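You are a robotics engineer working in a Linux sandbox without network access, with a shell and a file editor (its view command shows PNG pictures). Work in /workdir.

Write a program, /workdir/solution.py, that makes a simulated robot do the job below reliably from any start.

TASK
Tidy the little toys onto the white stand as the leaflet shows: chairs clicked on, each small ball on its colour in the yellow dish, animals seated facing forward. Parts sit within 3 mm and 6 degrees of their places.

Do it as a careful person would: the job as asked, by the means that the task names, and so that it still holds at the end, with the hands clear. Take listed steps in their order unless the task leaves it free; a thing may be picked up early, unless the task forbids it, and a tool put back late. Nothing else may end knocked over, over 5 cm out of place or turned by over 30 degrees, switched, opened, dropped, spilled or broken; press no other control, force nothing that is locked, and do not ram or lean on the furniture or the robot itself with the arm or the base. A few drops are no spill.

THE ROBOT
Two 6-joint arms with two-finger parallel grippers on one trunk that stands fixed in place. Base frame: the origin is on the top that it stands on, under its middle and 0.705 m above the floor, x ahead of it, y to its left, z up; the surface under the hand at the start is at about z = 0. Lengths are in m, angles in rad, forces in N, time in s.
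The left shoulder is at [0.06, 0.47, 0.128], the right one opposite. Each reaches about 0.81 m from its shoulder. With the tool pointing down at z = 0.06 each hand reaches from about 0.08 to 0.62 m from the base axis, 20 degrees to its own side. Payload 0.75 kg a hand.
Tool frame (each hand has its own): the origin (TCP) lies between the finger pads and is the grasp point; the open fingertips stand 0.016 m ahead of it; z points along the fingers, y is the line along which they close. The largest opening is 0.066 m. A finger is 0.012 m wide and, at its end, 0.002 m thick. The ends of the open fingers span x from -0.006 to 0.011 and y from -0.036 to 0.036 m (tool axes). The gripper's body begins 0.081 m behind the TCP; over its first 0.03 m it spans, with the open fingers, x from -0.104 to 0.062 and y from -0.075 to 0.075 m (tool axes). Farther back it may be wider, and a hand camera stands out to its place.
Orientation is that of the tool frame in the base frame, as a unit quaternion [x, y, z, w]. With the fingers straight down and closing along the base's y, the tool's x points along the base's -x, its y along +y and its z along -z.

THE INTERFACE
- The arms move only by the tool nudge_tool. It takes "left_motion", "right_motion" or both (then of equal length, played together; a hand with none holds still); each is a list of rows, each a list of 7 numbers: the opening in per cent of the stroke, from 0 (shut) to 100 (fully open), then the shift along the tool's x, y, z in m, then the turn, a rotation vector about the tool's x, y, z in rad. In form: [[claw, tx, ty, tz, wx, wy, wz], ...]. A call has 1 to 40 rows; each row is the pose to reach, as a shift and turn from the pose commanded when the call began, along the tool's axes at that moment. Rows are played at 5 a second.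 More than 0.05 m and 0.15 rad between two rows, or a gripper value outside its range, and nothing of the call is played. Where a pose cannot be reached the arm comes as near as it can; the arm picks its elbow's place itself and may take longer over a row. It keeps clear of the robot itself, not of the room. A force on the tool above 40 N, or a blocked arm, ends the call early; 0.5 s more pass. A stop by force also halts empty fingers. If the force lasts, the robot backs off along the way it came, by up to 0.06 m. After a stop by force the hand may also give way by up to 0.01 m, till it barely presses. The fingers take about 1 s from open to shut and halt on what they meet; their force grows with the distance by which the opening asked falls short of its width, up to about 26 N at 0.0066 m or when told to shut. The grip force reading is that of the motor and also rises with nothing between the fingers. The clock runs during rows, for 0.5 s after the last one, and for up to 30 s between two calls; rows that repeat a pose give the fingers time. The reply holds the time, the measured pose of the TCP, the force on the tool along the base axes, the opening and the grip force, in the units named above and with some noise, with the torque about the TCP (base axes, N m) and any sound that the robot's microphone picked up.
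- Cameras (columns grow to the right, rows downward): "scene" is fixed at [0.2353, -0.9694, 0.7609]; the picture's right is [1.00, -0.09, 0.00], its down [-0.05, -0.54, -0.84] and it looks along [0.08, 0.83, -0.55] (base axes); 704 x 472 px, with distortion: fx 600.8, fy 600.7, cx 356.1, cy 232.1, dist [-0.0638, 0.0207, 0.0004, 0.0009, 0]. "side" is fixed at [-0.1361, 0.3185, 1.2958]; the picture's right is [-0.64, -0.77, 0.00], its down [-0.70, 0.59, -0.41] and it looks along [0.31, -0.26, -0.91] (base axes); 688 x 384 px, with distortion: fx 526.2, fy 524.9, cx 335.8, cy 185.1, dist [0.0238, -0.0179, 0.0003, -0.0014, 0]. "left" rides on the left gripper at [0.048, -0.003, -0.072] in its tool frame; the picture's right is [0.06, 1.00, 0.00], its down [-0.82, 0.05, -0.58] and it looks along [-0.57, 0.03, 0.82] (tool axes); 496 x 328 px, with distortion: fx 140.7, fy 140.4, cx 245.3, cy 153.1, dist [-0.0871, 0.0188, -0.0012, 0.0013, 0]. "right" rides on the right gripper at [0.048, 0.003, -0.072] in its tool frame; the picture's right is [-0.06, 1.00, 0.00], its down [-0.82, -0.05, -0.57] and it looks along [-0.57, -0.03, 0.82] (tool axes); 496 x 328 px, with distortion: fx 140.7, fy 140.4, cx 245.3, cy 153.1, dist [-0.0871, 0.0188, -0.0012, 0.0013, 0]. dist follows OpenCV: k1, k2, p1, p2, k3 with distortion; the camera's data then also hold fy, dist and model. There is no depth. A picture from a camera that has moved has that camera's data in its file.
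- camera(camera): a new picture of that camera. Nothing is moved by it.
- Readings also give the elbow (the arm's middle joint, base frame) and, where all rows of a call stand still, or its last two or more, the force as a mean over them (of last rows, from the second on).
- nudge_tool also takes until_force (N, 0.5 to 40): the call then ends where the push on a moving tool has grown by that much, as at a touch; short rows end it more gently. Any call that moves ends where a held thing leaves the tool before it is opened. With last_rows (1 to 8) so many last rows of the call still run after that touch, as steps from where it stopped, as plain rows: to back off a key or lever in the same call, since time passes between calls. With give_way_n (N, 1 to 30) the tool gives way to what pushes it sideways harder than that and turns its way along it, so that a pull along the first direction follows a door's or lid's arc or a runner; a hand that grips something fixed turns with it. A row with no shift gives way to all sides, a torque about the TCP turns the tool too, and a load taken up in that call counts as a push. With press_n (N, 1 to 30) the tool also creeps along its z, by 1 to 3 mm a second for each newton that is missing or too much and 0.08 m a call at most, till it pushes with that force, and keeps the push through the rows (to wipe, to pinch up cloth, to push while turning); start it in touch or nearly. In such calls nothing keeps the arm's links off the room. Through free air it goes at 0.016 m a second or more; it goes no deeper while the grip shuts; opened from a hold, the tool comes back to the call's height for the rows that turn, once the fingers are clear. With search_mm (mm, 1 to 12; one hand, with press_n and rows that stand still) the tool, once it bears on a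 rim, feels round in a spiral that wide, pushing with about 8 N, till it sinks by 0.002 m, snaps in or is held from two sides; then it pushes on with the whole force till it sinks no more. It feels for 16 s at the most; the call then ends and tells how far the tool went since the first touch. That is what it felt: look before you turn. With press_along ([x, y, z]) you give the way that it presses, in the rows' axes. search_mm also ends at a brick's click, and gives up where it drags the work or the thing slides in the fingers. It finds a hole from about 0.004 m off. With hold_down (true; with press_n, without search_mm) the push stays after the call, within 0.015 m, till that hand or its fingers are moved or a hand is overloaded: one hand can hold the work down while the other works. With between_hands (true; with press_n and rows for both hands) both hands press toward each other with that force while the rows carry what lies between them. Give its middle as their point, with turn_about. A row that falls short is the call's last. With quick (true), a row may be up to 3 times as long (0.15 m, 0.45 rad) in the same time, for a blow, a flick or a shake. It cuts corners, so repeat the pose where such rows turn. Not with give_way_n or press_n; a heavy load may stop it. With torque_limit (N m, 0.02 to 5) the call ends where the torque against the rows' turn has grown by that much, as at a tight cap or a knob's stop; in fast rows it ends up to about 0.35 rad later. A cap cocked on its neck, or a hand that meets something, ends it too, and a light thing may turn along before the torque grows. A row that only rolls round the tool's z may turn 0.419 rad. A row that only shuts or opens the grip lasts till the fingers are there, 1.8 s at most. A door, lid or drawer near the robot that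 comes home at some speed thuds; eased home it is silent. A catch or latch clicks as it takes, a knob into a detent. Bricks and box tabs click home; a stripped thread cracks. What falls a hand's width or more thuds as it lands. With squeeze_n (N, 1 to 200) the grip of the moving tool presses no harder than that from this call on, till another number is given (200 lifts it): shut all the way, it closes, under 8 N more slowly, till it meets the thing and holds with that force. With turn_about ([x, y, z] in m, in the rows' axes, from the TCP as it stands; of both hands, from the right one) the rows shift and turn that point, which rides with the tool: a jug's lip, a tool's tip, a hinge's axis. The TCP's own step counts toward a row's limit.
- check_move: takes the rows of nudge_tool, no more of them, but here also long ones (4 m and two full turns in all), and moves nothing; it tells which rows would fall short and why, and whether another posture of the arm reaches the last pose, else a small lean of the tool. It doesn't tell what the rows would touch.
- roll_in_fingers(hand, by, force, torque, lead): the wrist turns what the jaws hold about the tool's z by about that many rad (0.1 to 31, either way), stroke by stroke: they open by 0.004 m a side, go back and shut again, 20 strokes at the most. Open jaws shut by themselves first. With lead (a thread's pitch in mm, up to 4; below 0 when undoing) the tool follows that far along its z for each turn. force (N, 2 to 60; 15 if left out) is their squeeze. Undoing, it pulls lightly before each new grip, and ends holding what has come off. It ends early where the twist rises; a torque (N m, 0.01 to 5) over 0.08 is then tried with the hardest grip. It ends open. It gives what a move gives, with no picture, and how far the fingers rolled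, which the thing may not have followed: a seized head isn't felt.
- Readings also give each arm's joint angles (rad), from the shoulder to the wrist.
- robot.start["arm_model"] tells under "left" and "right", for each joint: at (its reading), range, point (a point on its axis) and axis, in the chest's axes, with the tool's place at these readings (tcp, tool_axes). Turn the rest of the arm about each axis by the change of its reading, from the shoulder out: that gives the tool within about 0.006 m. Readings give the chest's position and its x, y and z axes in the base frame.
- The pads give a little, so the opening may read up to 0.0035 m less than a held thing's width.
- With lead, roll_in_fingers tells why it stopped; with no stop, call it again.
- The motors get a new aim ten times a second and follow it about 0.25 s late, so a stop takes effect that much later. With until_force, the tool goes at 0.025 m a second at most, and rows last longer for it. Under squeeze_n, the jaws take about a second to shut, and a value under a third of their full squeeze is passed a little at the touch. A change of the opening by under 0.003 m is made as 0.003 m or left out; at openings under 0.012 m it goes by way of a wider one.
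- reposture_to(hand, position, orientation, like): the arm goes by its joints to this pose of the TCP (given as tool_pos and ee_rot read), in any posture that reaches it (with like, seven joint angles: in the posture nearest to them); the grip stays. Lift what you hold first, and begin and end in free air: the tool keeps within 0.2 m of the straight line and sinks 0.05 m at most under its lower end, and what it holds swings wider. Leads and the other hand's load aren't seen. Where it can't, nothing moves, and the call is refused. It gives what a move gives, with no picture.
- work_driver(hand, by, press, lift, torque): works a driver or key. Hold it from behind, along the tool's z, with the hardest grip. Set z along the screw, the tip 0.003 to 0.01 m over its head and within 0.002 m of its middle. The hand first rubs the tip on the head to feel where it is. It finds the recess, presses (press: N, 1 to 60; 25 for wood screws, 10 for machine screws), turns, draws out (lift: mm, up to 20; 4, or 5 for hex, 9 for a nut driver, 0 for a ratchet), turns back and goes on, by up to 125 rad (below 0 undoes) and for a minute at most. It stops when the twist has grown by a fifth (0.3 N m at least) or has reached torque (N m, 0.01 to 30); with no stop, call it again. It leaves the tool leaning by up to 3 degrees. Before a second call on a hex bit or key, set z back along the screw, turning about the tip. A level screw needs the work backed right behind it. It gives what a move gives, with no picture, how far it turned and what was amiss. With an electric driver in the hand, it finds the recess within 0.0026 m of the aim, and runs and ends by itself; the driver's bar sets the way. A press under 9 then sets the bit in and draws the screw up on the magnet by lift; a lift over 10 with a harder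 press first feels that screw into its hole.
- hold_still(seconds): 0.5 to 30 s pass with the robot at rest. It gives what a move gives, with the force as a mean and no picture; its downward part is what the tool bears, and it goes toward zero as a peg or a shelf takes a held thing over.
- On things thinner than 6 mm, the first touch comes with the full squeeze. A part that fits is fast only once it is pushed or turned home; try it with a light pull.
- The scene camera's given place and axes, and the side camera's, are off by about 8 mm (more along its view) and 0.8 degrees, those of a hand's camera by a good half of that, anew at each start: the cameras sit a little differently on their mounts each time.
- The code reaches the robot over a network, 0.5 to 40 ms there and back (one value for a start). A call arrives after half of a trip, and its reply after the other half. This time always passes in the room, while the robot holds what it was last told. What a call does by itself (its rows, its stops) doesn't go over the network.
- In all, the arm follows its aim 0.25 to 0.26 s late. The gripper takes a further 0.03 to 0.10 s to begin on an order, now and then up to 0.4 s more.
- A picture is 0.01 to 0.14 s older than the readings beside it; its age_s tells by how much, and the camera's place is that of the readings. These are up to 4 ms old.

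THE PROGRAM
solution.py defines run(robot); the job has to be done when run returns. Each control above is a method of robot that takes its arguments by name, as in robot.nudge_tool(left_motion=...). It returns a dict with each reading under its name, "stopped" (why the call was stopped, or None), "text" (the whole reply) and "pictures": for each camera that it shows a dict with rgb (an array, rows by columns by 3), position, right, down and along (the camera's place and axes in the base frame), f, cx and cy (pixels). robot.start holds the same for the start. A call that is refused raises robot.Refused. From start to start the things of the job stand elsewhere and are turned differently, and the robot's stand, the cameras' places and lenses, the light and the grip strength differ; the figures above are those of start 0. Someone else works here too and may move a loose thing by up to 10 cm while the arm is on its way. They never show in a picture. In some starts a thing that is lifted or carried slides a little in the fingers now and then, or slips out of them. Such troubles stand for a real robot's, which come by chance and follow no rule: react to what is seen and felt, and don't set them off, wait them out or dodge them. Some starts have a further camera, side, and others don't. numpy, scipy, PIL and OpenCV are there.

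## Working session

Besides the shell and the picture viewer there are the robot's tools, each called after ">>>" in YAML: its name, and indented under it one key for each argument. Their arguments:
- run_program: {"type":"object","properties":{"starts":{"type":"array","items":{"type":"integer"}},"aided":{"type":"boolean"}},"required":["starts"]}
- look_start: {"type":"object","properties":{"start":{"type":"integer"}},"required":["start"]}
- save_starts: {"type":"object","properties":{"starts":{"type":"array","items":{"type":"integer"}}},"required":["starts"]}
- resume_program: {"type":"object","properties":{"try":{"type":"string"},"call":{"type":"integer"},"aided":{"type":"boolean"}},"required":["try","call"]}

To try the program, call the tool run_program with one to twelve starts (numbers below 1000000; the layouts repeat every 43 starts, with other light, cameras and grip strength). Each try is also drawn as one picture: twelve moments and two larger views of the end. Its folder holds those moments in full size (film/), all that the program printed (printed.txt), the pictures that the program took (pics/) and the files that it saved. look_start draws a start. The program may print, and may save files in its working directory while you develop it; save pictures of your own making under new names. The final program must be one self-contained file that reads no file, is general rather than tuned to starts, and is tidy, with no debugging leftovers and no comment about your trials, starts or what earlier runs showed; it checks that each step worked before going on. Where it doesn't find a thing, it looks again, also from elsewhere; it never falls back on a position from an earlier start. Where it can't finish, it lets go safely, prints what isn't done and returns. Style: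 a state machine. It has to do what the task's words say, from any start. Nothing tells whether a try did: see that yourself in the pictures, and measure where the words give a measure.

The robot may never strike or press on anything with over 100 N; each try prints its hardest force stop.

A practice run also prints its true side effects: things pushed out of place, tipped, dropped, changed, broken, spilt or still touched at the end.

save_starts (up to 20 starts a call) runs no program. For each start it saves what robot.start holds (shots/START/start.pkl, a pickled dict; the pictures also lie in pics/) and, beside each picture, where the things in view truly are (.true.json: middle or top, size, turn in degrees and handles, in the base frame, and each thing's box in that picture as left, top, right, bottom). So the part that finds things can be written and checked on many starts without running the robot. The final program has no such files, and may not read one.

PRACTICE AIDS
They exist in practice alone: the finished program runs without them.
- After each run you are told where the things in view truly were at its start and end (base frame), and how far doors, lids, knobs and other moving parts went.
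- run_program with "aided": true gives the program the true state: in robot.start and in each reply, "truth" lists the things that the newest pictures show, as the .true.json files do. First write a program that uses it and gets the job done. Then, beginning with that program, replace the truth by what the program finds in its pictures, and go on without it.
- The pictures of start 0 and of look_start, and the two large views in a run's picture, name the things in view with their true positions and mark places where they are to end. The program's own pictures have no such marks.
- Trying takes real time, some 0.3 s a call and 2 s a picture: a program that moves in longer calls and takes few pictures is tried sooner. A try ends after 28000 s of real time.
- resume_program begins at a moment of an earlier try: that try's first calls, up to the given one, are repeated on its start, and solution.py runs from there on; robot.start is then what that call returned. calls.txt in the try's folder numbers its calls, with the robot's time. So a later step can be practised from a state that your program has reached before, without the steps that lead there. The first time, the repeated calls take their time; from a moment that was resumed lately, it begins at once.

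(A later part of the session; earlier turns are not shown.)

```bash
cd /workdir && cp -r src src_v26 && python build.py && cat src/a_geometry.py src/b_shape.py src/c_models.py
```

```text
1704 lines
import contextlib
import copy

import cv2
import numpy as np
from scipy.optimize import least_squares
from scipy.spatial import ConvexHull
from scipy.spatial.transform import Rotation

MM = 1e-3
DEG = np.pi / 180
AHEAD, ASIDE, UP = np.eye(3)
norm = np.linalg.norm


# ---------------------------------------------------------------- geometry
# Poses are 4 x 4 matrices, and steps are a shift and a rotation vector. Both may come in stacks.

def turn(vector):
    """Rotation matrix of a rotation vector."""
    vector = np.array(vector, float)
    return Rotation.from_rotvec(vector.reshape(-1, 3)).as_matrix().reshape(vector.shape + (3,))


def turn_of(matrix):
    """Rotation vector of a rotation matrix or pose."""
    return Rotation.from_matrix(matrix[..., :3, :3].reshape(-1, 3, 3)).as_rotvec().reshape(matrix.shape[:-2] + (3,))


def about(axis, angles):
    """Rotation matrices about the x (0), y (1) or z (2) axis."""
    angles = np.asarray(angles, float)
    result = np.zeros(angles.shape + (3, 3))
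    first, second = (axis + 1) % 3, (axis + 2) % 3
    result[..., axis, axis] = 1
    result[..., first, first] = result[..., second, second] = np.cos(angles)
    result[..., second, first], result[..., first, second] = np.sin(angles), -np.sin(angles)
    return result


def pose(position=(0, 0, 0), rotation=None, yaw=0.0):
    rotation = about(2, yaw) if rotation is None else rotation
    result = np.zeros(np.broadcast_shapes(np.shape(position)[:-1], rotation.shape[:-2]) + (4, 4))
    result[..., :3, :3], result[..., :3, 3], result[..., 3, 3] = rotation, position, 1
    return result


def inverse(frame):
    back = np.swapaxes(frame[..., :3, :3], -1, -2)
    return pose(-(back @ frame[..., :3, 3:])[..., 0], back)


def apply(frame, points):
    shift = frame[..., :3, 3] if np.ndim(points) == 1 else frame[..., None, :3, 3]
    return np.asarray(points) @ np.swapaxes(frame[..., :3, :3], -1, -2) + shift


def moved(frame, step):
    """The frame shifted by step[:3] and turned about its own origin by step[3:]."""
    return pose(frame[..., :3, 3] + step[..., :3], turn(step[..., 3:]) @ frame[..., :3, :3])


def shifted(frame, shift):
    return pose(frame[..., :3, 3] + shift, frame[..., :3, :3])


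def offset(frame, reference):
    """The step that moves the reference onto the frame."""
    twist = turn_of(frame[..., :3, :3] @ np.swapaxes(reference[..., :3, :3], -1, -2))
    return np.concatenate([(frame - reference)[..., :3, 3], twist], -1)


def is_near(frame, reference, shift, angle):
    """Whether two poses agree within the shift (mm) and the angle (degrees)."""
    step = offset(frame, reference)
    return norm(step[:3]) < shift * MM and norm(step[3:]) < angle * DEG


def yaw_of(frame):
    return np.arctan2(frame[1, 0] - frame[0, 1], frame[0, 0] + frame[1, 1])


def tilt_of(frame):
    return np.arccos(np.clip(frame[..., 2, 2], -1, 1))


def wrap(angle):
    return (angle + np.pi) % (2 * np.pi) - np.pi


def unit(vectors):
    return vectors / (norm(vectors, axis=-1, keepdims=True) + 1e-12)


def deviations(shift, height, tilt, yaw):
    """A step's standard deviations, from mm and degrees."""
    return np.array([shift * MM, shift * MM, height * MM, tilt * DEG, tilt * DEG, yaw * DEG])


def spread(shift, height, tilt, yaw):
    """Information matrix of a pose from its standard deviations (mm and degrees)."""
    return np.diag(deviations(shift, height, tilt, yaw) ** -2.0)


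# ---------------------------------------------------------------- solid models

# Each colour is a stroke in the chromaticity plane: both ends and the width.
COLOURS = {
    "white": (0.0, -0.005, 0.015, 0.03, 0.02),
    "wood": (0.04, 0.115, 0.07, 0.17, 0.022),
    "brown": (0.135, 0.19, 0.25, 0.34, 0.026),
    "yellow": (0.07, 0.27, 0.12, 0.47, 0.032),
    "red": (0.38, 0.21, 0.68, 0.39, 0.04),
    "pink": (0.2, 0.045, 0.37, 0.12, 0.032),
    "blue": (-0.09, -0.18, -0.26, -0.48, 0.045),
    "green": (-0.25, 0.12, -0.55, 0.26, 0.055),
}
COLOUR = {name: index for index, name in enumerate([*COLOURS, "black", "any"])}
BLACK, ANY = COLOUR["black"], COLOUR["any"]
FACES = 64
KIN = np.eye(len(COLOUR))  # how far a seen colour passes for a true one: in warm light, shade or sheen
for seen_as, truly in (("wood", "white"), ("black", "white"), ("pink", "red"), ("brown", "red"), ("brown", "yellow")):
    KIN[COLOUR[seen_as], COLOUR[truly]] = 0.4


def arc(radius, z, at=(0, 0), half=180.0, count=120):
    """Points on a level circle, up to `half` degrees to both sides of the y axis."""
    angle = np.linspace(-half, half, count) * DEG
    return np.c_[at[0] + radius * np.sin(angle), at[1] + radius * np.cos(angle), np.full(count, z)]


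class Shape:
    """A union of coloured convex solids, with the edges that a picture can show. Built in mm."""

    def __init__(self):
        self.solids, self.colours, self.corners = [], [], []
        self.curves, self.rims, self.ovals, self.drums = [], [], [], []

    def _add(self, colour, corners, centre=None, matrix=None, planes=()):
        planes = np.array(planes, float).reshape(-1, 4) * [1, 1, 1, MM]
        self.solids.append((centre, matrix, planes))
        self.colours.append(COLOUR[colour])
        self.corners.append(np.array(corners) * MM)

    def oval(self, colour, centre, radii, rotation=(0, 0, 0), weight=1.0):
        axes = Rotation.from_euler("xyz", rotation, degrees=True).as_matrix() * radii
        sphere = np.vstack([arc(np.cos(lat), np.sin(lat), count=9)[:-1] for lat in np.linspace(-1.3, 1.3, 5)])
        centre, matrix = np.array(centre) * MM, np.linalg.inv(axes * MM)
        self._add(colour, sphere @ axes.T + centre / MM, centre, matrix)
        if weight:
            self.ovals.append((centre, matrix, axes * MM, weight))

    def drum(self, colour, radius, low, high, at=(0, 0), planes=(), sides=True, half=180.0):
        """An upright cylinder, cut by further planes (normal and distance)."""
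        corners = np.vstack([arc(radius, z, at, half, 17) for z in (low, high)])
        self._add(colour, corners, np.array([*at, 0.0]) * MM, np.diag([1, 1, 0]) / (radius * MM),
                  [(0, 0, 1, high), (0, 0, -1, -low), *planes])
        if sides:
            self.drums.append(np.array([*at, radius, low, high]) * MM)

    def hull(self, colour, corners):
        planes = ConvexHull(corners).equations * [1, 1, 1, -1]
        self._add(colour, corners, planes=planes[np.unique(planes.round(3), axis=0, return_index=True)[1]])

    def edge(self, points, weight=1.0):
        points = np.array(points, float) * MM
        self.curves.append((points, unit(np.gradient(points, axis=0)), np.full(len(points), weight), points))

    def rim(self, points, outward, upward, at=(0, 0)):
        """A round edge, bevelled by the given radius; its signs tell which way its two faces look."""
        self.edge(points)
        self.rims.append((self.curves.pop(), outward * MM * unit((points - (*at, 0)) * [1, 1, 0]), upward * MM * UP))

    def line(self, start, end, count=20, weight=1.0):
        self.edge(np.linspace(start, end, count), weight)

    def done(self):
        self.points = np.vstack(self.corners)
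        self.middle = (self.points.min(0) + self.points.max(0)) / 2
        self.radius = norm(self.points - self.middle, axis=1).max() + 2 * MM
        self.colours = np.array(self.colours)
        return self

    def cast(self, eye, rays):
        """Distance to, and number of, the first face that each ray meets."""
        depth, face = np.full(len(rays), np.inf), np.full(len(rays), -1)
        to_middle = self.middle - eye
        close = np.flatnonzero(to_middle @ to_middle - np.maximum(rays @ to_middle, 0) ** 2 < self.radius ** 2)
        rays, nearest, found = rays[close], depth[close], face[close]
        for index, (centre, matrix, planes) in enumerate(self.solids if len(close) else ()):
            enter, leave, side = np.zeros(len(rays)), np.full(len(rays), np.inf), 0
            if matrix is not None:
                origin, along = matrix @ (eye - centre), rays @ matrix.T
                a, b = np.einsum("ij,ij->i", along, along) + 1e-12, along @ origin
                square = b * b - a * (origin @ origin - 1)
                root = np.sqrt(np.maximum(square, 0))
                enter, leave = (-b - root) / a, np.where(square > 0, (-b + root) / a, -np.inf)
            if len(planes):
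                slope = planes[:, :3] @ rays.T + 1e-12
                cross = (planes[:, 3] - planes[:, :3] @ eye)[:, None] / slope
                fronts = np.where(slope < 0, cross, -np.inf)
                front = fronts.max(0)
                side = np.where(front > enter, fronts.argmax(0) + 1, 0)
                enter, leave = np.maximum(enter, front), np.minimum(leave, np.where(slope > 0, cross, np.inf).min(0))
            hit = (enter < leave) & (enter > 0) & (enter < nearest)
            nearest, found = np.where(hit, enter, nearest), np.where(hit, index * FACES + side, found)
        depth[close], face[close] = nearest, found
        return depth, face

    def contour(self, eye):
        """All edges and outlines as seen from the eye: points, tangents, weights, and points without bevels."""
        curves = list(self.curves)
        for (points, tangents, weights, _), outward, upward in self.rims:
            across = unit(np.cross(tangents, points - eye))
            first, second = (across * outward).sum(1), across @ upward
            inset = (first * second > 0) * (first + second - np.sign(first) * np.hypot(first, second))
            curves.append((points - inset[:, None] * across, tangents, np.where(first * second > 0, 1, 0.3), points))
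        angle = np.linspace(0, 2 * np.pi, 90, endpoint=False)[:, None]
        for centre, matrix, axes, weight in self.ovals:
            sight = matrix @ (eye - centre)
            far = max(norm(sight), 1.001)
            across = unit(np.cross(sight, (0.31, 0.53, 0.79)))
            other = np.cross(sight / far, across)
            ring = np.sqrt(1 - far ** -2) * (np.cos(angle) * across + np.sin(angle) * other) + sight / far ** 2
            ring, tangent = ring @ axes.T + centre, np.cos(angle) * other - np.sin(angle) * across
            curves.append((ring, unit(tangent @ axes.T), np.full(len(ring), weight), ring))
        for x, y, radius, low, high in self.drums:
            bearing = np.arctan2(eye[1] - y, eye[0] - x)
            wide = np.arccos(min(1.0, radius / (np.hypot(eye[0] - x, eye[1] - y) + 1e-9)))
            for angle in (bearing - wide, bearing + wide):
                side = np.linspace(low, high, 16)[:, None] * UP + (x + radius * np.cos(angle), y + radius * np.sin(angle), 0)
                curves.append((side, np.tile(UP, (16, 1)), np.ones(16), side))
        return [np.concatenate(column) for column in zip(*curves)]


class Assembly:
    """Shapes at their places on the first of them, taken as one shape."""

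    def __init__(self, base, pieces):
        self.middle, self.radius, self.pieces = base.middle, base.radius, [(base, np.zeros(3)), *pieces]
        self.colours = np.concatenate([shape.colours for shape, _ in self.pieces])

    def cast(self, eye, rays):
        depth, face, first = np.inf, -1, 0
        for shape, at in self.pieces:
            far, own = shape.cast(eye - at, rays)
            depth, face = np.minimum(depth, far), np.where(far < depth, first + own, face)
            first += FACES * len(shape.colours)
        return depth, face

    def contour(self, eye):
        curves = []
        for shape, at in self.pieces:
            points, tangents, weights, plain = shape.contour(eye - at)
            curves.append((points + at, tangents, weights, plain + at))
        return [np.concatenate(column) for column in zip(*curves)]


# ---------------------------------------------------------------- the toys and the hand
# Each toy's origin lies in the middle of its underside, and its y axis points to its back.

STAND_TOP, SEAT_TOP, CUP_RING, BALL_RADIUS, BALL_SEAT = 27.4, 22.0, 37.0, 22.6, 28.4
CHAIR_PEGS = {"red": (-42.0, 66.0), "blue": (42.0, 66.0)}
DISH_PEG = (0.0, -38.0)
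CUPS = {colour: (CUP_RING * np.sin(angle * DEG), CUP_RING * np.cos(angle * DEG))
        for colour, angle in (("blue", 120), ("pink", -120), ("green", 0))}
SQUARE = np.array([(-1, -1), (1, -1), (1, 1), (-1, 1)])


def block(corners, low, high):
    return [(*corner, z) for corner in corners for z in (low, high)]


def stand_shape():
    shape, corners = Shape(), SQUARE * (80, 105)
    shape.hull("white", block(corners, 0, 25.9))
    for a, b in zip(corners, np.roll(corners, 1, 0)):
        for z, weight in ((25.9, 1.0), (0.3, 0.3)):
            shape.line((*(a + 0.03 * (b - a)), z), (*(b + 0.03 * (a - b)), z), 110, weight)
    for colour, at, radius in (*[(colour, at, 21.7) for colour, at in CHAIR_PEGS.items()], ("yellow", DISH_PEG, 29.7)):
        shape.drum(colour, radius, STAND_TOP - 1, STAND_TOP, at, sides=False)
        shape.edge(arc(radius, STAND_TOP, at))
    for at in CHAIR_PEGS.values():
        corners = 6 * SQUARE + at
        shape.hull("wood", block(corners, STAND_TOP, 38.1))
        for a, b in zip(corners, np.roll(corners, 1, 0)):
            shape.line((*a, STAND_TOP + 1), (*a, 37), 8, 0.5)
            for z, weight in ((38.1, 0.5), (STAND_TOP, 0.3)):
                shape.line((*(a + 0.15 * (b - a)), z), (*(b + 0.15 * (a - b)), z), 10, weight)
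    shape.drum("wood", 10, STAND_TOP, 42.7, DISH_PEG, [(0, -1, 0, 6 - DISH_PEG[1])])
    shape.edge(arc(10, 42.7, DISH_PEG, 125, 40), 0.5)
    shape.line((-7, DISH_PEG[1] - 6, 42.7), (7, DISH_PEG[1] - 6, 42.7), 10, 0.5)
    return shape.done()


def chair_shape(colour):
    shape, outer, inner, top, half = Shape(), 27.8, 23.8, 45.9, 68.8
    shape.drum(colour, outer, 0, SEAT_TOP)
    cuts = np.linspace(-half, half, 11) * DEG
    for a, b in zip(cuts, cuts[1:]):
        planes = [(-np.sin((a + b) / 2), -np.cos((a + b) / 2), 0, 0.07 - inner),
                  (-np.cos(a - 0.002), np.sin(a - 0.002), 0, 0), (np.cos(b + 0.002), -np.sin(b + 0.002), 0, 0)]
        shape.drum(colour, outer, SEAT_TOP, top, planes=planes, sides=a == cuts[0], half=half)
    shape.rim(arc(outer, 0, count=170), 1.5, -1.5)
    shape.rim(arc(outer, SEAT_TOP, half=178 - half) * [1, -1, 1], 1.6, 1.6)
    shape.rim(arc(outer, top, half=half - 2, count=80), 0.55, 0.55)
    shape.rim(arc(inner, top, half=half - 2, count=70), -0.55, 0.55)
    for end in arc(1, 0, half=half, count=2):
        for radius in (inner, outer):
            shape.line(end * radius + UP * (SEAT_TOP + 1), end * radius + UP * (top - 2))
        shape.line(end * (inner + 1) + UP * top, end * (outer - 1) + UP * top, 3)
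    return shape.done()


def dish_shape():
    shape, floor, cup, hub = Shape(), 4.4, 8.8, 16.0
    shape.drum("yellow", 56, 0, floor, sides=False)
    scallops = 65.6 + 2.26 * abs(np.sin(np.linspace(0, 16 * np.pi, 321)))
    rim = arc(1, 0, count=321) * scallops[:, None] + UP * 23.2
    shape.edge(rim)
    for first in range(0, 320, 20):
        ends = unit(rim[[first, first + 20]] * [1, 1, 0])
        shape.hull("yellow", np.vstack([rim[first:first + 21:5], 56 * ends, 53 * ends + UP * floor]))
    for colour, at in CUPS.items():
        shape.drum(colour, 15.85, floor, cup, at, sides=False)
        for z in (floor, cup):
            shape.edge(arc(15.85, z, at, count=100))
    shape.drum("yellow", 13.2, floor, hub)
    shape.edge(arc(13.2, hub, count=70), 0.6)
    shape.drum("any", 10, hub - 1, hub + 0.05, planes=[(0, -1, 0, 6)], sides=False)
    shape.edge(arc(10, hub, half=122, count=50), 0.6)
    shape.line((-7, -6, hub), (7, -6, hub), 12, 0.6)
    return shape.done()


def ball_shape(colour):
    """A ball's origin is its centre."""
    shape = Shape()
    shape.oval(colour, (0, 0, 0), [BALL_RADIUS] * 3)
    return shape.done()


def animal_shape(fur, features):
    """Ovals by colour, centre, radii and turn; those off the middle come in pairs."""
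    shape = Shape()
    for colour, centre, radii, (pitch, roll, yaw) in [
            (fur, (0, 5, 18.1), (19.1, 16.5, 23.3), (0, 0, 0)),
            (fur, (0, 3.2, 53.3), (18.4, 16.3, 16), (0, 0, 0)),
            (fur, (16.3, -2.7, 26.1), (5.6, 7.6, 11.1), (-16.6, 3.8, 6.2)),
            (fur, (11.5, -10.5, 7), (7.6, 11.5, 6.9), (1.7, 1.5, 13.8)),
            ("black", (8.1, -12.3, 57.9), (1.6, 1.8, 1.6), (0, 0, 0)), *features]:
        for side in (1, -1) if centre[0] else (1,):
            shape.oval(colour, np.multiply(centre, (side, 1, 1)), radii, (pitch, side * roll, side * yaw))
    return shape.done()


BEAR = [("brown", (13.9, 3.5, 67.8), (6.1, 3.7, 6), (0, 0, 0)),
        ("any", (0, -12, 49.2), (7.9, 4.8, 5.6), (0, 0, 0)),
        ("black", (0, -16.6, 51.4), (2.1, 1.8, 1.3), (0, 0, 0)),
        ("any", (0, -8, 20.6), (10.5, 3.6, 14.8), (0, 0, 0))]
RABBIT = [("white", (8.6, 4.4, 79.7), (5.3, 3.5, 15.5), (0, 8.1, 0)),
          ("white", (0, -12.9, 50.1), (7.6, 3.6, 3.1), (0, 0, 0)),
          ("pink", (0, -16.9, 51.3), (2.2, 1.8, 1.4), (0, 0, 0)),
          ("pink", (8.4, 2.1, 77.9), (3.3, 1.5, 11.1), (3.7, 7.4, 0))]


def finger_shape(gap):
    """Both fingers in the tool's frame."""
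    shape = Shape()
    for side in (-1, 1):
        def place(points):
            return (np.array(points, float) + (0, gap / MM / 2, 0)) * (1, side, 1)

        tip = place([(8.6, 0, 16.5), (8.6, 1.5, 16.5), (-1.4, 0, 16.5), (-1.4, 1.5, 16.5)])
        root = place([(24, 4, -44), (19.6, 26.25, -39), (-27.6, 7.4, -56), (-27.6, 24, -56), (15, 9, -60), (15, 24, -60)])
        shape.hull("black", np.vstack([tip, root]))
        knuckle = [(22, 4, -40), (28, 5, -47), (28, 8, -55), (21, 9, -60), (20, 10, -80), (-24, 10, -80), (-24, 10, -58)]
        shape.hull("black", place(knuckle + [(x, 25, z) for x, _, z in knuckle]))
        for a, b in zip(tip[:3], root):
            shape.line(a + 0.03 * (b - a), a + 0.85 * (b - a), 70)
        shape.line(tip[0] + 0.15 * (tip[2] - tip[0]), tip[0] + 0.85 * (tip[2] - tip[0]), 8, 3)
    return shape.done()
```

```bash
cd /workdir && cat src/d_vision.py src/d_zsearch.py
```

```text
# ---------------------------------------------------------------- pictures

FAR = 9.0


def chromaticity(rgb):
    total = rgb.sum(-1) + 3.0
    return (rgb[..., 0] - rgb[..., 1]) / total, ((rgb[..., 0] + rgb[..., 1]) / 2 - rgb[..., 2]) / total, total / 3


def colour_fit(name, a, b, blur=0.0):
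    """Density of a colour at the chromaticity (a, b)."""
    a0, b0, a1, b1, width = COLOURS[name]
    length = np.hypot(a1 - a0, b1 - b0)
    along = np.clip(((a - a0) * (a1 - a0) + (b - b0) * (b1 - b0)) / length ** 2, 0, 1)
    variance = width ** 2 + blur ** 2
    miss = ((a - a0 - along * (a1 - a0)) ** 2 + (b - b0 - along * (b1 - b0)) ** 2) / variance
    return (1 + miss / 8) ** -5 / (6.3 * variance + 2.5 * np.sqrt(variance) * length)


def white_balanced(rgb):
    """The picture with the gains that bring its whites and its wood to their known colours."""
    sample = cv2.resize(rgb, (62, 41), interpolation=cv2.INTER_AREA).reshape(-1, 3)
    sample = sample[sample.sum(1) > np.percentile(sample.sum(1), 45)]
    red, blue = [grid.ravel() for grid in np.meshgrid(np.linspace(-0.2, 0.14, 18), np.linspace(-0.16, 0.3, 24))]
    gains = np.exp(np.c_[red, 0 * red, blue]).astype(np.float32)
    a, b, _ = chromaticity(sample[None] * gains[:, None])
    score = np.log(colour_fit("white", a, b + 0.01) + colour_fit("wood", a, b) + 5).mean(1)
    return rgb * gains[np.argmax(score - 2 * red ** 2 - 2 * (blue - 0.05) ** 2)]


class View:
    """A picture with its lens, the camera's pose and the chance of each colour at each pixel."""

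    def __init__(self, picture):
        rgb = white_balanced(picture["rgb"].astype(np.float32))
        self.size = np.array(rgb.shape[1::-1])
        self.focal = np.array([picture["f"], picture.get("fy", picture["f"])])
        self.centre = np.array([picture["cx"], picture["cy"]])
        self.dist = np.array(picture.get("dist", np.zeros(5)), float)
        axes = Rotation.from_matrix(np.c_[picture["right"], picture["down"], picture["along"]]).as_matrix()
        self.frame = pose(picture["position"], axes)
        self.riders = []  # what rides with the camera: shapes and their poses in its frame
        a, b, level = chromaticity(cv2.GaussianBlur(rgb, (0, 0), 0.6))
        bright = np.percentile(level, 97)
        self.ycc = cv2.cvtColor(rgb / bright, cv2.COLOR_RGB2YCrCb) * np.float32([1, 2.2, 2.2])
        chance = np.stack([colour_fit(name, a, b, 0.7 / level) for name in COLOURS], -1)
        dark = 1 / (1 + np.exp(np.clip((level / bright - 0.27) / 0.04, -30, 30)))
        black = chance[..., :2].sum(-1) * dark
        chance[..., :2] *= 1 - dark[..., None]
        chance = np.dstack([chance, black, np.full_like(black, 0.3)])
        self.chance = (chance / chance.sum(-1, keepdims=True)).astype(np.float32)

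    def reduced(self, scale):
        """The same view with fewer pixels, if the scale is under one."""
        if scale > 0.95:
            return self
        view = copy.copy(self)
        view.ycc, view.chance = [cv2.resize(cv2.GaussianBlur(layers, (0, 0), 0.5 * np.sqrt(scale ** -2 - 1)), None,
                                            fx=scale, fy=scale) for layers in (self.ycc, self.chance)]
        view.size = np.array(view.ycc.shape[1::-1])
        view.focal, view.centre = self.focal * scale, (self.centre + 0.5) * scale - 0.5
        return view

    def _distort(self, xy):
        k1, k2, p1, p2, k3 = self.dist
        x, y = xy[..., 0], xy[..., 1]
        r2 = x * x + y * y
        gain = 1 + r2 * (k1 + r2 * (k2 + r2 * k3))
        return np.stack([x * gain + 2 * p1 * x * y + p2 * (r2 + 2 * x * x),
                         y * gain + p1 * (r2 + 2 * y * y) + 2 * p2 * x * y], -1)

    def project(self, points):
        local = (points - self.frame[:3, 3]) @ self.frame[:3, :3]
        limit = 1.3 * self.size.max() / self.focal[0] / 2
        xy = np.clip(local[..., :2] / np.maximum(local[..., 2:], 1e-4), -limit, limit)
        return self._distort(xy) * self.focal + self.centre

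    def rays(self, pixels):
        seen = (np.asarray(pixels, float) - self.centre) / self.focal
        xy = seen.copy()
        for _ in range(8):
            xy += 0.9 * (seen - self._distort(xy))
        return unit(np.c_[xy, np.ones(len(xy))]) @ self.frame[:3, :3].T

    def inside(self, pixels, margin=3):
        return ((pixels > margin) & (pixels < self.size - 1 - margin)).all(-1)

    def trace(self, pixels, things):
        """Depth, face, colour and number of the thing (shape and pose) that each pixel shows."""
        rays, count = self.rays(pixels), len(pixels)
        depth, face = np.full(count, np.inf), np.full(count, -1)
        colour, owner = np.full(count, ANY), np.full(count, -1)
        for index, (shape, frame) in enumerate([*things, *[(shape, self.frame @ at) for shape, at in self.riders]]):
            far, part = shape.cast(apply(inverse(frame), self.frame[:3, 3]), rays @ frame[:3, :3])
            hit = far < depth
            depth[hit], face[hit], owner[hit] = far[hit], part[hit], index
            colour[hit] = shape.colours[part[hit] // FACES]
        return depth, face, colour, owner

    def depths(self, things, veiled=BLACK):
        """A coarse picture of the distance to the things, a little widened; zero on the hand and the veiled colour."""
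        columns, rows = np.meshgrid(*[np.arange(1, size, 3) for size in self.size])
        depth, _, colour, _ = self.trace(np.c_[columns.ravel(), rows.ravel()], things)
        depth = np.where(np.isin(colour, (BLACK, veiled)), 0, np.minimum(depth, FAR)).reshape(rows.shape)
        depth[rows > 0.65 * self.size[1]] = 0
        return cv2.resize(cv2.erode(depth, np.ones((3, 3))), tuple(self.size), interpolation=cv2.INTER_NEAREST)

    def nearest(self, pixels):
        """Rows and columns of the nearest pixels."""
        return tuple(np.moveaxis(np.clip(np.rint(pixels), 0, self.size - 1).astype(int), -1, 0)[::-1])

    def chance_of(self, colours, pixels):
        """Chance of the given colours at the nearest pixels; zero for 'any'."""
        return self.chance[(*self.nearest(pixels), colours)] * (colours != ANY)

    def shows(self, point):
        """Whether the point is in the picture and not behind the hand."""
        pixel = self.project(point[None])
        return bool(self.inside(pixel, 6)[0] and pixel[0, 1] < 0.6 * self.size[1] and self.trace(pixel, [])[3][0] < 0)


class Outline:
    """The visible edges of a shape in a view, with the colours to be expected on both sides."""

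    def __init__(self, view, shape, frame, others=()):
        self.view = view
        eye = view.frame[:3, 3]
        bevelled, self.tangents, self.weight, self.points = shape.contour(apply(inverse(frame), eye))
        self.index = np.arange(len(self.points))
        pixels, normals = self.place(frame)
        steps = np.minimum(norm(np.diff(pixels, axis=0, prepend=pixels[:1]), axis=1), 1.5)
        keep = (np.diff(np.cumsum(steps) // 1.5, prepend=0) > 0) & view.inside(pixels)
        pixels, normals = pixels[keep], normals[keep]
        self._keep(keep)
        probes = pixels + np.array([-1.8, -0.5, 0.5, 1.8])[:, None, None] * normals
        depth, face, colour, owner = [column.reshape(4, -1) for column in
                                      view.trace(probes.reshape(-1, 2), [(shape, frame), *others])]
        distance = norm(apply(frame, self.points) - eye, axis=1)
        slack = 0.7 * MM + 1.2 * distance / view.focal[0]
        with np.errstate(invalid="ignore"):
            step = (face[1] != face[2]) | (owner[1] != owner[2]) | (abs(depth[1] - depth[2]) > 2 * slack)
        own = ((owner[1:3] == 0) & (abs(depth[1:3] - distance) < 6 * slack)).any(0)
        covered = ((owner > 0) & (depth < distance - 2 * slack)).any(0)
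        visible = step & own & ~covered & (depth[1:3].max(0) > distance - slack)
        self.colours = colour[1:3]
        self.weight = self.weight * np.where((colour[0] == colour[1]) & (colour[2] == colour[3]), 1, 0.4)
        self.colours = self.colours[:, visible]
        self._keep(visible)
        self.points = bevelled[self.index]

    def _keep(self, keep):
        self.points, self.tangents = self.points[keep], self.tangents[keep]
        self.weight, self.index = self.weight[keep], self.index[keep]

    def place(self, frame):
        pixels = self.view.project(apply(frame, self.points))
        along = unit(self.view.project(apply(frame, self.points + 1e-4 * self.tangents)) - pixels)
        return pixels, along[:, ::-1] * [1, -1]

    def measure(self, frame, reach):
        """Looks along each normal for the edge: its pixel, the normal and the trust in it."""
        view, (pixels, normals) = self.view, self.place(frame)
        steps = np.arange(-reach - 3, reach + 3.1, 0.5)
        track = pixels[:, None] + steps[:, None] * normals[:, None]
        aside = 0.8 * normals[:, None, ::-1] * [1, -1]
        profile = sum(cv2.remap(view.ycc, (track + k * aside).astype(np.float32), None, cv2.INTER_CUBIC,
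                                borderMode=cv2.BORDER_REPLICATE) for k in (-1, 0, 1)) / 3
        first, second = [view.chance_of(colour[:, None], track) for colour in self.colours]
        side = first - second
        side = side[:, :-2] + side[:, 1:-1] + side[:, 2:]
        drop = (side[:, 1:-9] - side[:, 9:-1]) / 3
        slope = profile[:, 2:] - profile[:, :-2]
        jump = unit(profile[:, 2:-2][:, 6:] - profile[:, 2:-2][:, :-6])[:, 1:-1]
        before, here, after = [(slope[:, k:k + jump.shape[1]] * jump).sum(-1) for k in (4, 5, 6)]
        steps = steps[6:-6]
        contrast = here / (profile[:, 6:-6, 0] + 0.15)
        known = (drop > 0.3) & (self.colours[0] != self.colours[1])[:, None]
        plain = (abs(steps) <= 1.5) & (reach <= 2.5) & (drop > -0.3) & (contrast > 0.035)
        score = np.sqrt(np.maximum(contrast, 0)) * np.exp(-(steps / reach) ** 2 / 1.5)
        score *= ((here >= before) & (here > after)) * np.where(known, 0.5 + drop, 0.2 * plain)
        rows, best = np.arange(len(pixels)), score.argmax(1)
        before, here, after = before[rows, best], here[rows, best], after[rows, best]
        shift = steps[best] + np.clip(0.25 * (before - after) / (before - 2 * here + after - 1e-9), -0.3, 0.3)
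        trust = (score[rows, best] > 0) * np.where(known[rows, best], 1, 0.35)
        return pixels + shift[:, None] * normals, normals, trust * np.minimum(1, contrast[rows, best] / 0.12)


class Fit:
    """A shape's pose fitted to its edges in one or more views, and how well it agrees with them."""

    def __init__(self, views, shape, start, prior, others=(), reaches=(6, 4, 2.5, 2, 2), expected=None):
        self.frame, self.information = start, np.zeros((6, 6))
        self.count = self.support = 0.0
        expected = start if expected is None else expected
        for reach in reaches:
            outlines = [Outline(view, shape, self.frame, others) for view in views]
            outlines = [outline for outline in outlines if len(outline.points) > 3]
            if not outlines:
                self.count = self.support = 0.0
                return
            marks = [outline.measure(self.frame, reach) for outline in outlines]
            weight = np.concatenate([outline.weight * mark[2] for outline, mark in zip(outlines, marks)])
            for scale in (reach / 2, reach / 3, reach / 4, reach / 4):
                rows = [self._rows(outline, *mark[:2]) for outline, mark in zip(outlines, marks)]
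                miss, slopes = [np.concatenate(column) for column in zip(*rows)]
                robust = weight / (1 + (miss / scale) ** 2 / 2) ** 2
                self.information = (slopes.T * robust) @ slopes / max(1.0, scale) ** 2
                pull = slopes.T @ (robust * miss) / max(1.0, scale) ** 2 - prior @ offset(self.frame, expected)
                self.frame = moved(self.frame, np.linalg.solve(self.information + prior, pull))
        clear = np.concatenate([outline.weight * (outline.colours[0] != outline.colours[1]) for outline in outlines])
        self.count = robust.sum()
        self.support = (clear * (weight > 0) / (1 + (miss / 0.7) ** 4)).sum() / (clear.sum() + 3)

    def _rows(self, outline, marks, normals):
        points = apply(self.frame, outline.points)
        pixels = outline.view.project(points)
        slope = np.stack([((outline.view.project(points + 1e-5 * axis) - pixels) * normals).sum(1) / 1e-5
                          for axis in np.eye(3)], 1)
        return ((marks - pixels) * normals).sum(1), np.c_[slope, np.cross(points - self.frame[:3, 3], slope)]


# ---------------------------------------------------------------- finding things

SHOULDER = (0.06, 0.47)


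class Grid:
    """Cells over the table top, with those that the robot stands on and those that it can work at."""

    def __init__(self, pitch):
        self.pitch, self.corner = pitch, np.array([-0.12, -0.64])
        self.shape = (int(0.84 / pitch), int(1.28 / pitch))
        self.xy = np.stack(np.indices(self.shape), -1) * pitch + self.corner
        ahead, aside = self.xy[..., 0], abs(self.xy[..., 1])
        from_shoulder = np.hypot(ahead - SHOULDER[0], aside - SHOULDER[1])
        self.robot = (np.hypot(ahead, aside) < 45 * MM) | (from_shoulder < 75 * MM)
        self.workable = (from_shoulder > 0.11) & (from_shoulder < 0.74) & (ahead > 0) & (aside < 0.58) & ~self.robot

    def points(self, height):
        return np.dstack([self.xy, np.full(self.shape, height)]).reshape(-1, 3)

    def cells(self, points):
        index = np.clip(np.rint((points[..., :2] - self.corner) / self.pitch), 0, np.subtract(self.shape, 1))
        return tuple(np.moveaxis(index.astype(int), -1, 0))

    def disc(self, radius):
        return cv2.getStructuringElement(cv2.MORPH_ELLIPSE, (2 * round(radius / self.pitch) + 1,) * 2)


COARSE, FINE = Grid(5 * MM), Grid(2.5 * MM)
ANY_HEIGHT = np.arange(18, 100, 12) * MM


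def patches_of(thing, views, others, count, heights):
    """Where, at one of the heights, the views agree on a patch of the thing's colour and size; the likeliest first."""
    points, seen, hits = np.array([COARSE.points(height) for height in heights]), 0, 0
    for view in views:
        pixels, far = view.project(points), norm(points - view.frame[:3, 3], axis=-1)
        open_to_sight = view.inside(pixels) * (view.depths(others, thing.colour)[view.nearest(pixels)] > far - thing.width)
        weight = open_to_sight * (1 - view.chance_of(BLACK, pixels)) / far ** 2
        seen, hits = seen + weight, hits + weight * view.chance_of(thing.colour, pixels)
    inner, outer = COARSE.disc(thing.width), COARSE.disc(2 * thing.width)
    shares = [cv2.morphologyEx(share, cv2.MORPH_CLOSE, COARSE.disc(thing.width / 3))
              for share in (hits / (seen + 10)).reshape(-1, *COARSE.shape)]
    scores = np.array([cv2.filter2D(share, -1, inner / inner.sum()) - 0.6 * cv2.filter2D(share, -1, outer / outer.sum())
                       for share in shares])
    score = scores.max(0) * COARSE.workable
    peaks = np.flatnonzero((score == cv2.dilate(score, inner)) & (score > 0.12))
    peaks = peaks[np.argsort(-score.ravel()[peaks])][:count]
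    return points[scores.argmax(0).ravel()[peaks], peaks]


class Surroundings:
    """The pixels around a place in several views, to tell how well a thing's colours agree with them."""

    def __init__(self, thing, views, centre, radius, others):
        self.thing, self.samples = thing, []
        across = np.stack(np.meshgrid(*[np.linspace(-radius, radius, 44)] * 2), -1)
        telling = np.setdiff1d(thing.shape.colours, [COLOUR["wood"], BLACK, ANY])
        for view in views:
            sight = unit(centre - view.frame[:3, 3])
            first = unit(np.cross(sight, view.frame[:3, 1]))
            pixels = view.project(centre + across @ [first, np.cross(sight, first)])
            taken = (norm(across, axis=-1) <= radius) & view.inside(pixels) & (pixels[..., 1] < 0.65 * view.size[1])
            pixels = pixels[taken]
            depth, _, colour, _ = view.trace(pixels, others)
            chance = view.chance[view.nearest(pixels)]
            stray = (chance[:, telling] * (colour[:, None] != telling)).sum(1) * (colour != BLACK)
            self.samples.append((view.frame[:3, 3], view.rays(pixels), taken, depth, chance @ KIN, stray))

    def agreement(self, frame):
        """Overlap of the expected and the seen colours, on the thing and just around it, from 0 to 1."""
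        shape, common, total = self.thing.shape, 0.0, 10.0
        for eye, rays, taken, other_depth, chance, stray in self.samples:
            depth, face = shape.cast(apply(inverse(frame), eye), rays @ frame[:3, :3])
            own, colour = depth < other_depth, shape.colours[face // FACES]
            expected = chance[np.arange(len(rays)), colour]
            common += np.where(colour >= BLACK, 1 - chance[:, self.thing.colour] / 2, expected)[own].sum()
            cover = np.zeros(taken.shape, np.uint8)
            cover[taken] = own
            total += own.sum() + stray[cv2.dilate(cover, COARSE.disc(10 * MM))[taken] > own].sum()
        return common / total


def best_fit(thing, views, others, start, prior, reaches=(6, 4, 2.5, 2), faith=0.0):
    """The thing fitted near the start, at its likeliest turn about its own axis; faith favours the start's turn."""
    centre, fits = apply(start, thing.patch), []
    around = Surroundings(thing, views, centre, thing.reach + 5 * MM, others)
    views = [view.reduced(norm(view.frame[:3, 3] - centre) / view.focal[0] / thing.grain) for view in views]

    def add(frame, reaches):
        fit = Fit(views, thing.shape, frame, prior + thing.steady, others, reaches)
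        fit.score = around.agreement(fit.frame) * fit.support
        fit.merit = fit.score * fit.count ** 0.4 * (1 + faith / (1 + (norm(offset(fit.frame, start)[3:]) / (6 * DEG)) ** 2))
        fits.append(fit)
        return max(fits, key=lambda fit: fit.merit)

    if faith:
        add(start, (2.5, 2, 2))
    best = add(start, reaches)
    for _ in range(3):
        starts = best.frame @ pose(thing.patch, yaw=thing.yaws) @ pose(-thing.patch)
        for frame in starts[np.argsort([-around.agreement(frame) for frame in starts])[:3]]:
            if not any(is_near(frame, fit.frame, np.inf, 5) for fit in fits):
                best = add(frame, reaches)
    return best


def nearest_views(views, place):
    return sorted([view for view in views if view.shows(place)], key=lambda view: norm(view.frame[:3, 3] - place))[:4]


def upright_fits(thing, views, others, prior, reaches=(6, 4, 2.5, 2)):
    """Fits of the thing, standing on the table, wherever the views show a patch like it."""
    return [best_fit(thing, near, others, pose(place - thing.patch), prior, reaches)
            for place in patches_of(thing, views, others, 10, [thing.resting + thing.patch[2]])
            if (near := nearest_views(views, place))]


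def tumbled_fit(thing, views, others, place):
    """The thing fitted around the place, whichever way up it lies: the likeliest poses climb by random steps."""
    around, chance = Surroundings(thing, views, place, thing.reach + 12 * MM, others), np.random.default_rng(0)
    corners, origin = thing.shape.points - thing.patch, pose(-thing.patch)
    stride = deviations(5, 5, *[14 * (thing.turns > 1)] * 2)

    def scored(frames):
        frames[:, 2, 3] += np.maximum(-apply(frames, corners)[..., 2].min(1), 0)
        return np.array([around.agreement(frame @ origin) for frame in frames])

    frames = pose(place, yaw=thing.yaws)
    if thing.turns > 1:
        turns = Rotation.from_quat(chance.normal(size=(900, 4))).as_matrix()
        frames = np.vstack([frames, pose(place + chance.normal(size=(900, 3)) * 8 * MM, turns)])
    scores = scored(frames)
    for count, size in ((40, 1.0), (24, 0.7), (14, 0.5), (10, 0.3)):
        best = []
        for index in np.argsort(-scores):
            if len(best) < count and not any(is_near(frames[index], frames[other], 10, 30) for other in best):
                best.append(index)
        frames, scores = frames[best], scores[best]
        for _ in range(20):
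            trials = moved(frames, chance.normal(size=(len(frames), 6)) * size * stride)
            gains = scored(trials) - scores
            frames[gains > 0], scores = trials[gains > 0], scores + np.maximum(gains, 0)
    return max([best_fit(thing, views, others, frame @ origin, spread(8, 8, 15, 15)) for frame in frames],
               key=lambda fit: fit.merit)


def tumbled_fits(thing, views, others, count):
    """Fits of the thing, lying anyhow and on anything, wherever the views show a patch like it."""
    return [tumbled_fit(thing, near, others, place) for place in patches_of(thing, views, others, count, ANY_HEIGHT)
            if (near := nearest_views(views, place))]


def likeliest(fits, least=0.0):
    """The fit with the best score, or None if none exceeds the least one."""
    return max([fit for fit in fits if fit.score >= least], key=lambda fit: fit.score, default=None)
```

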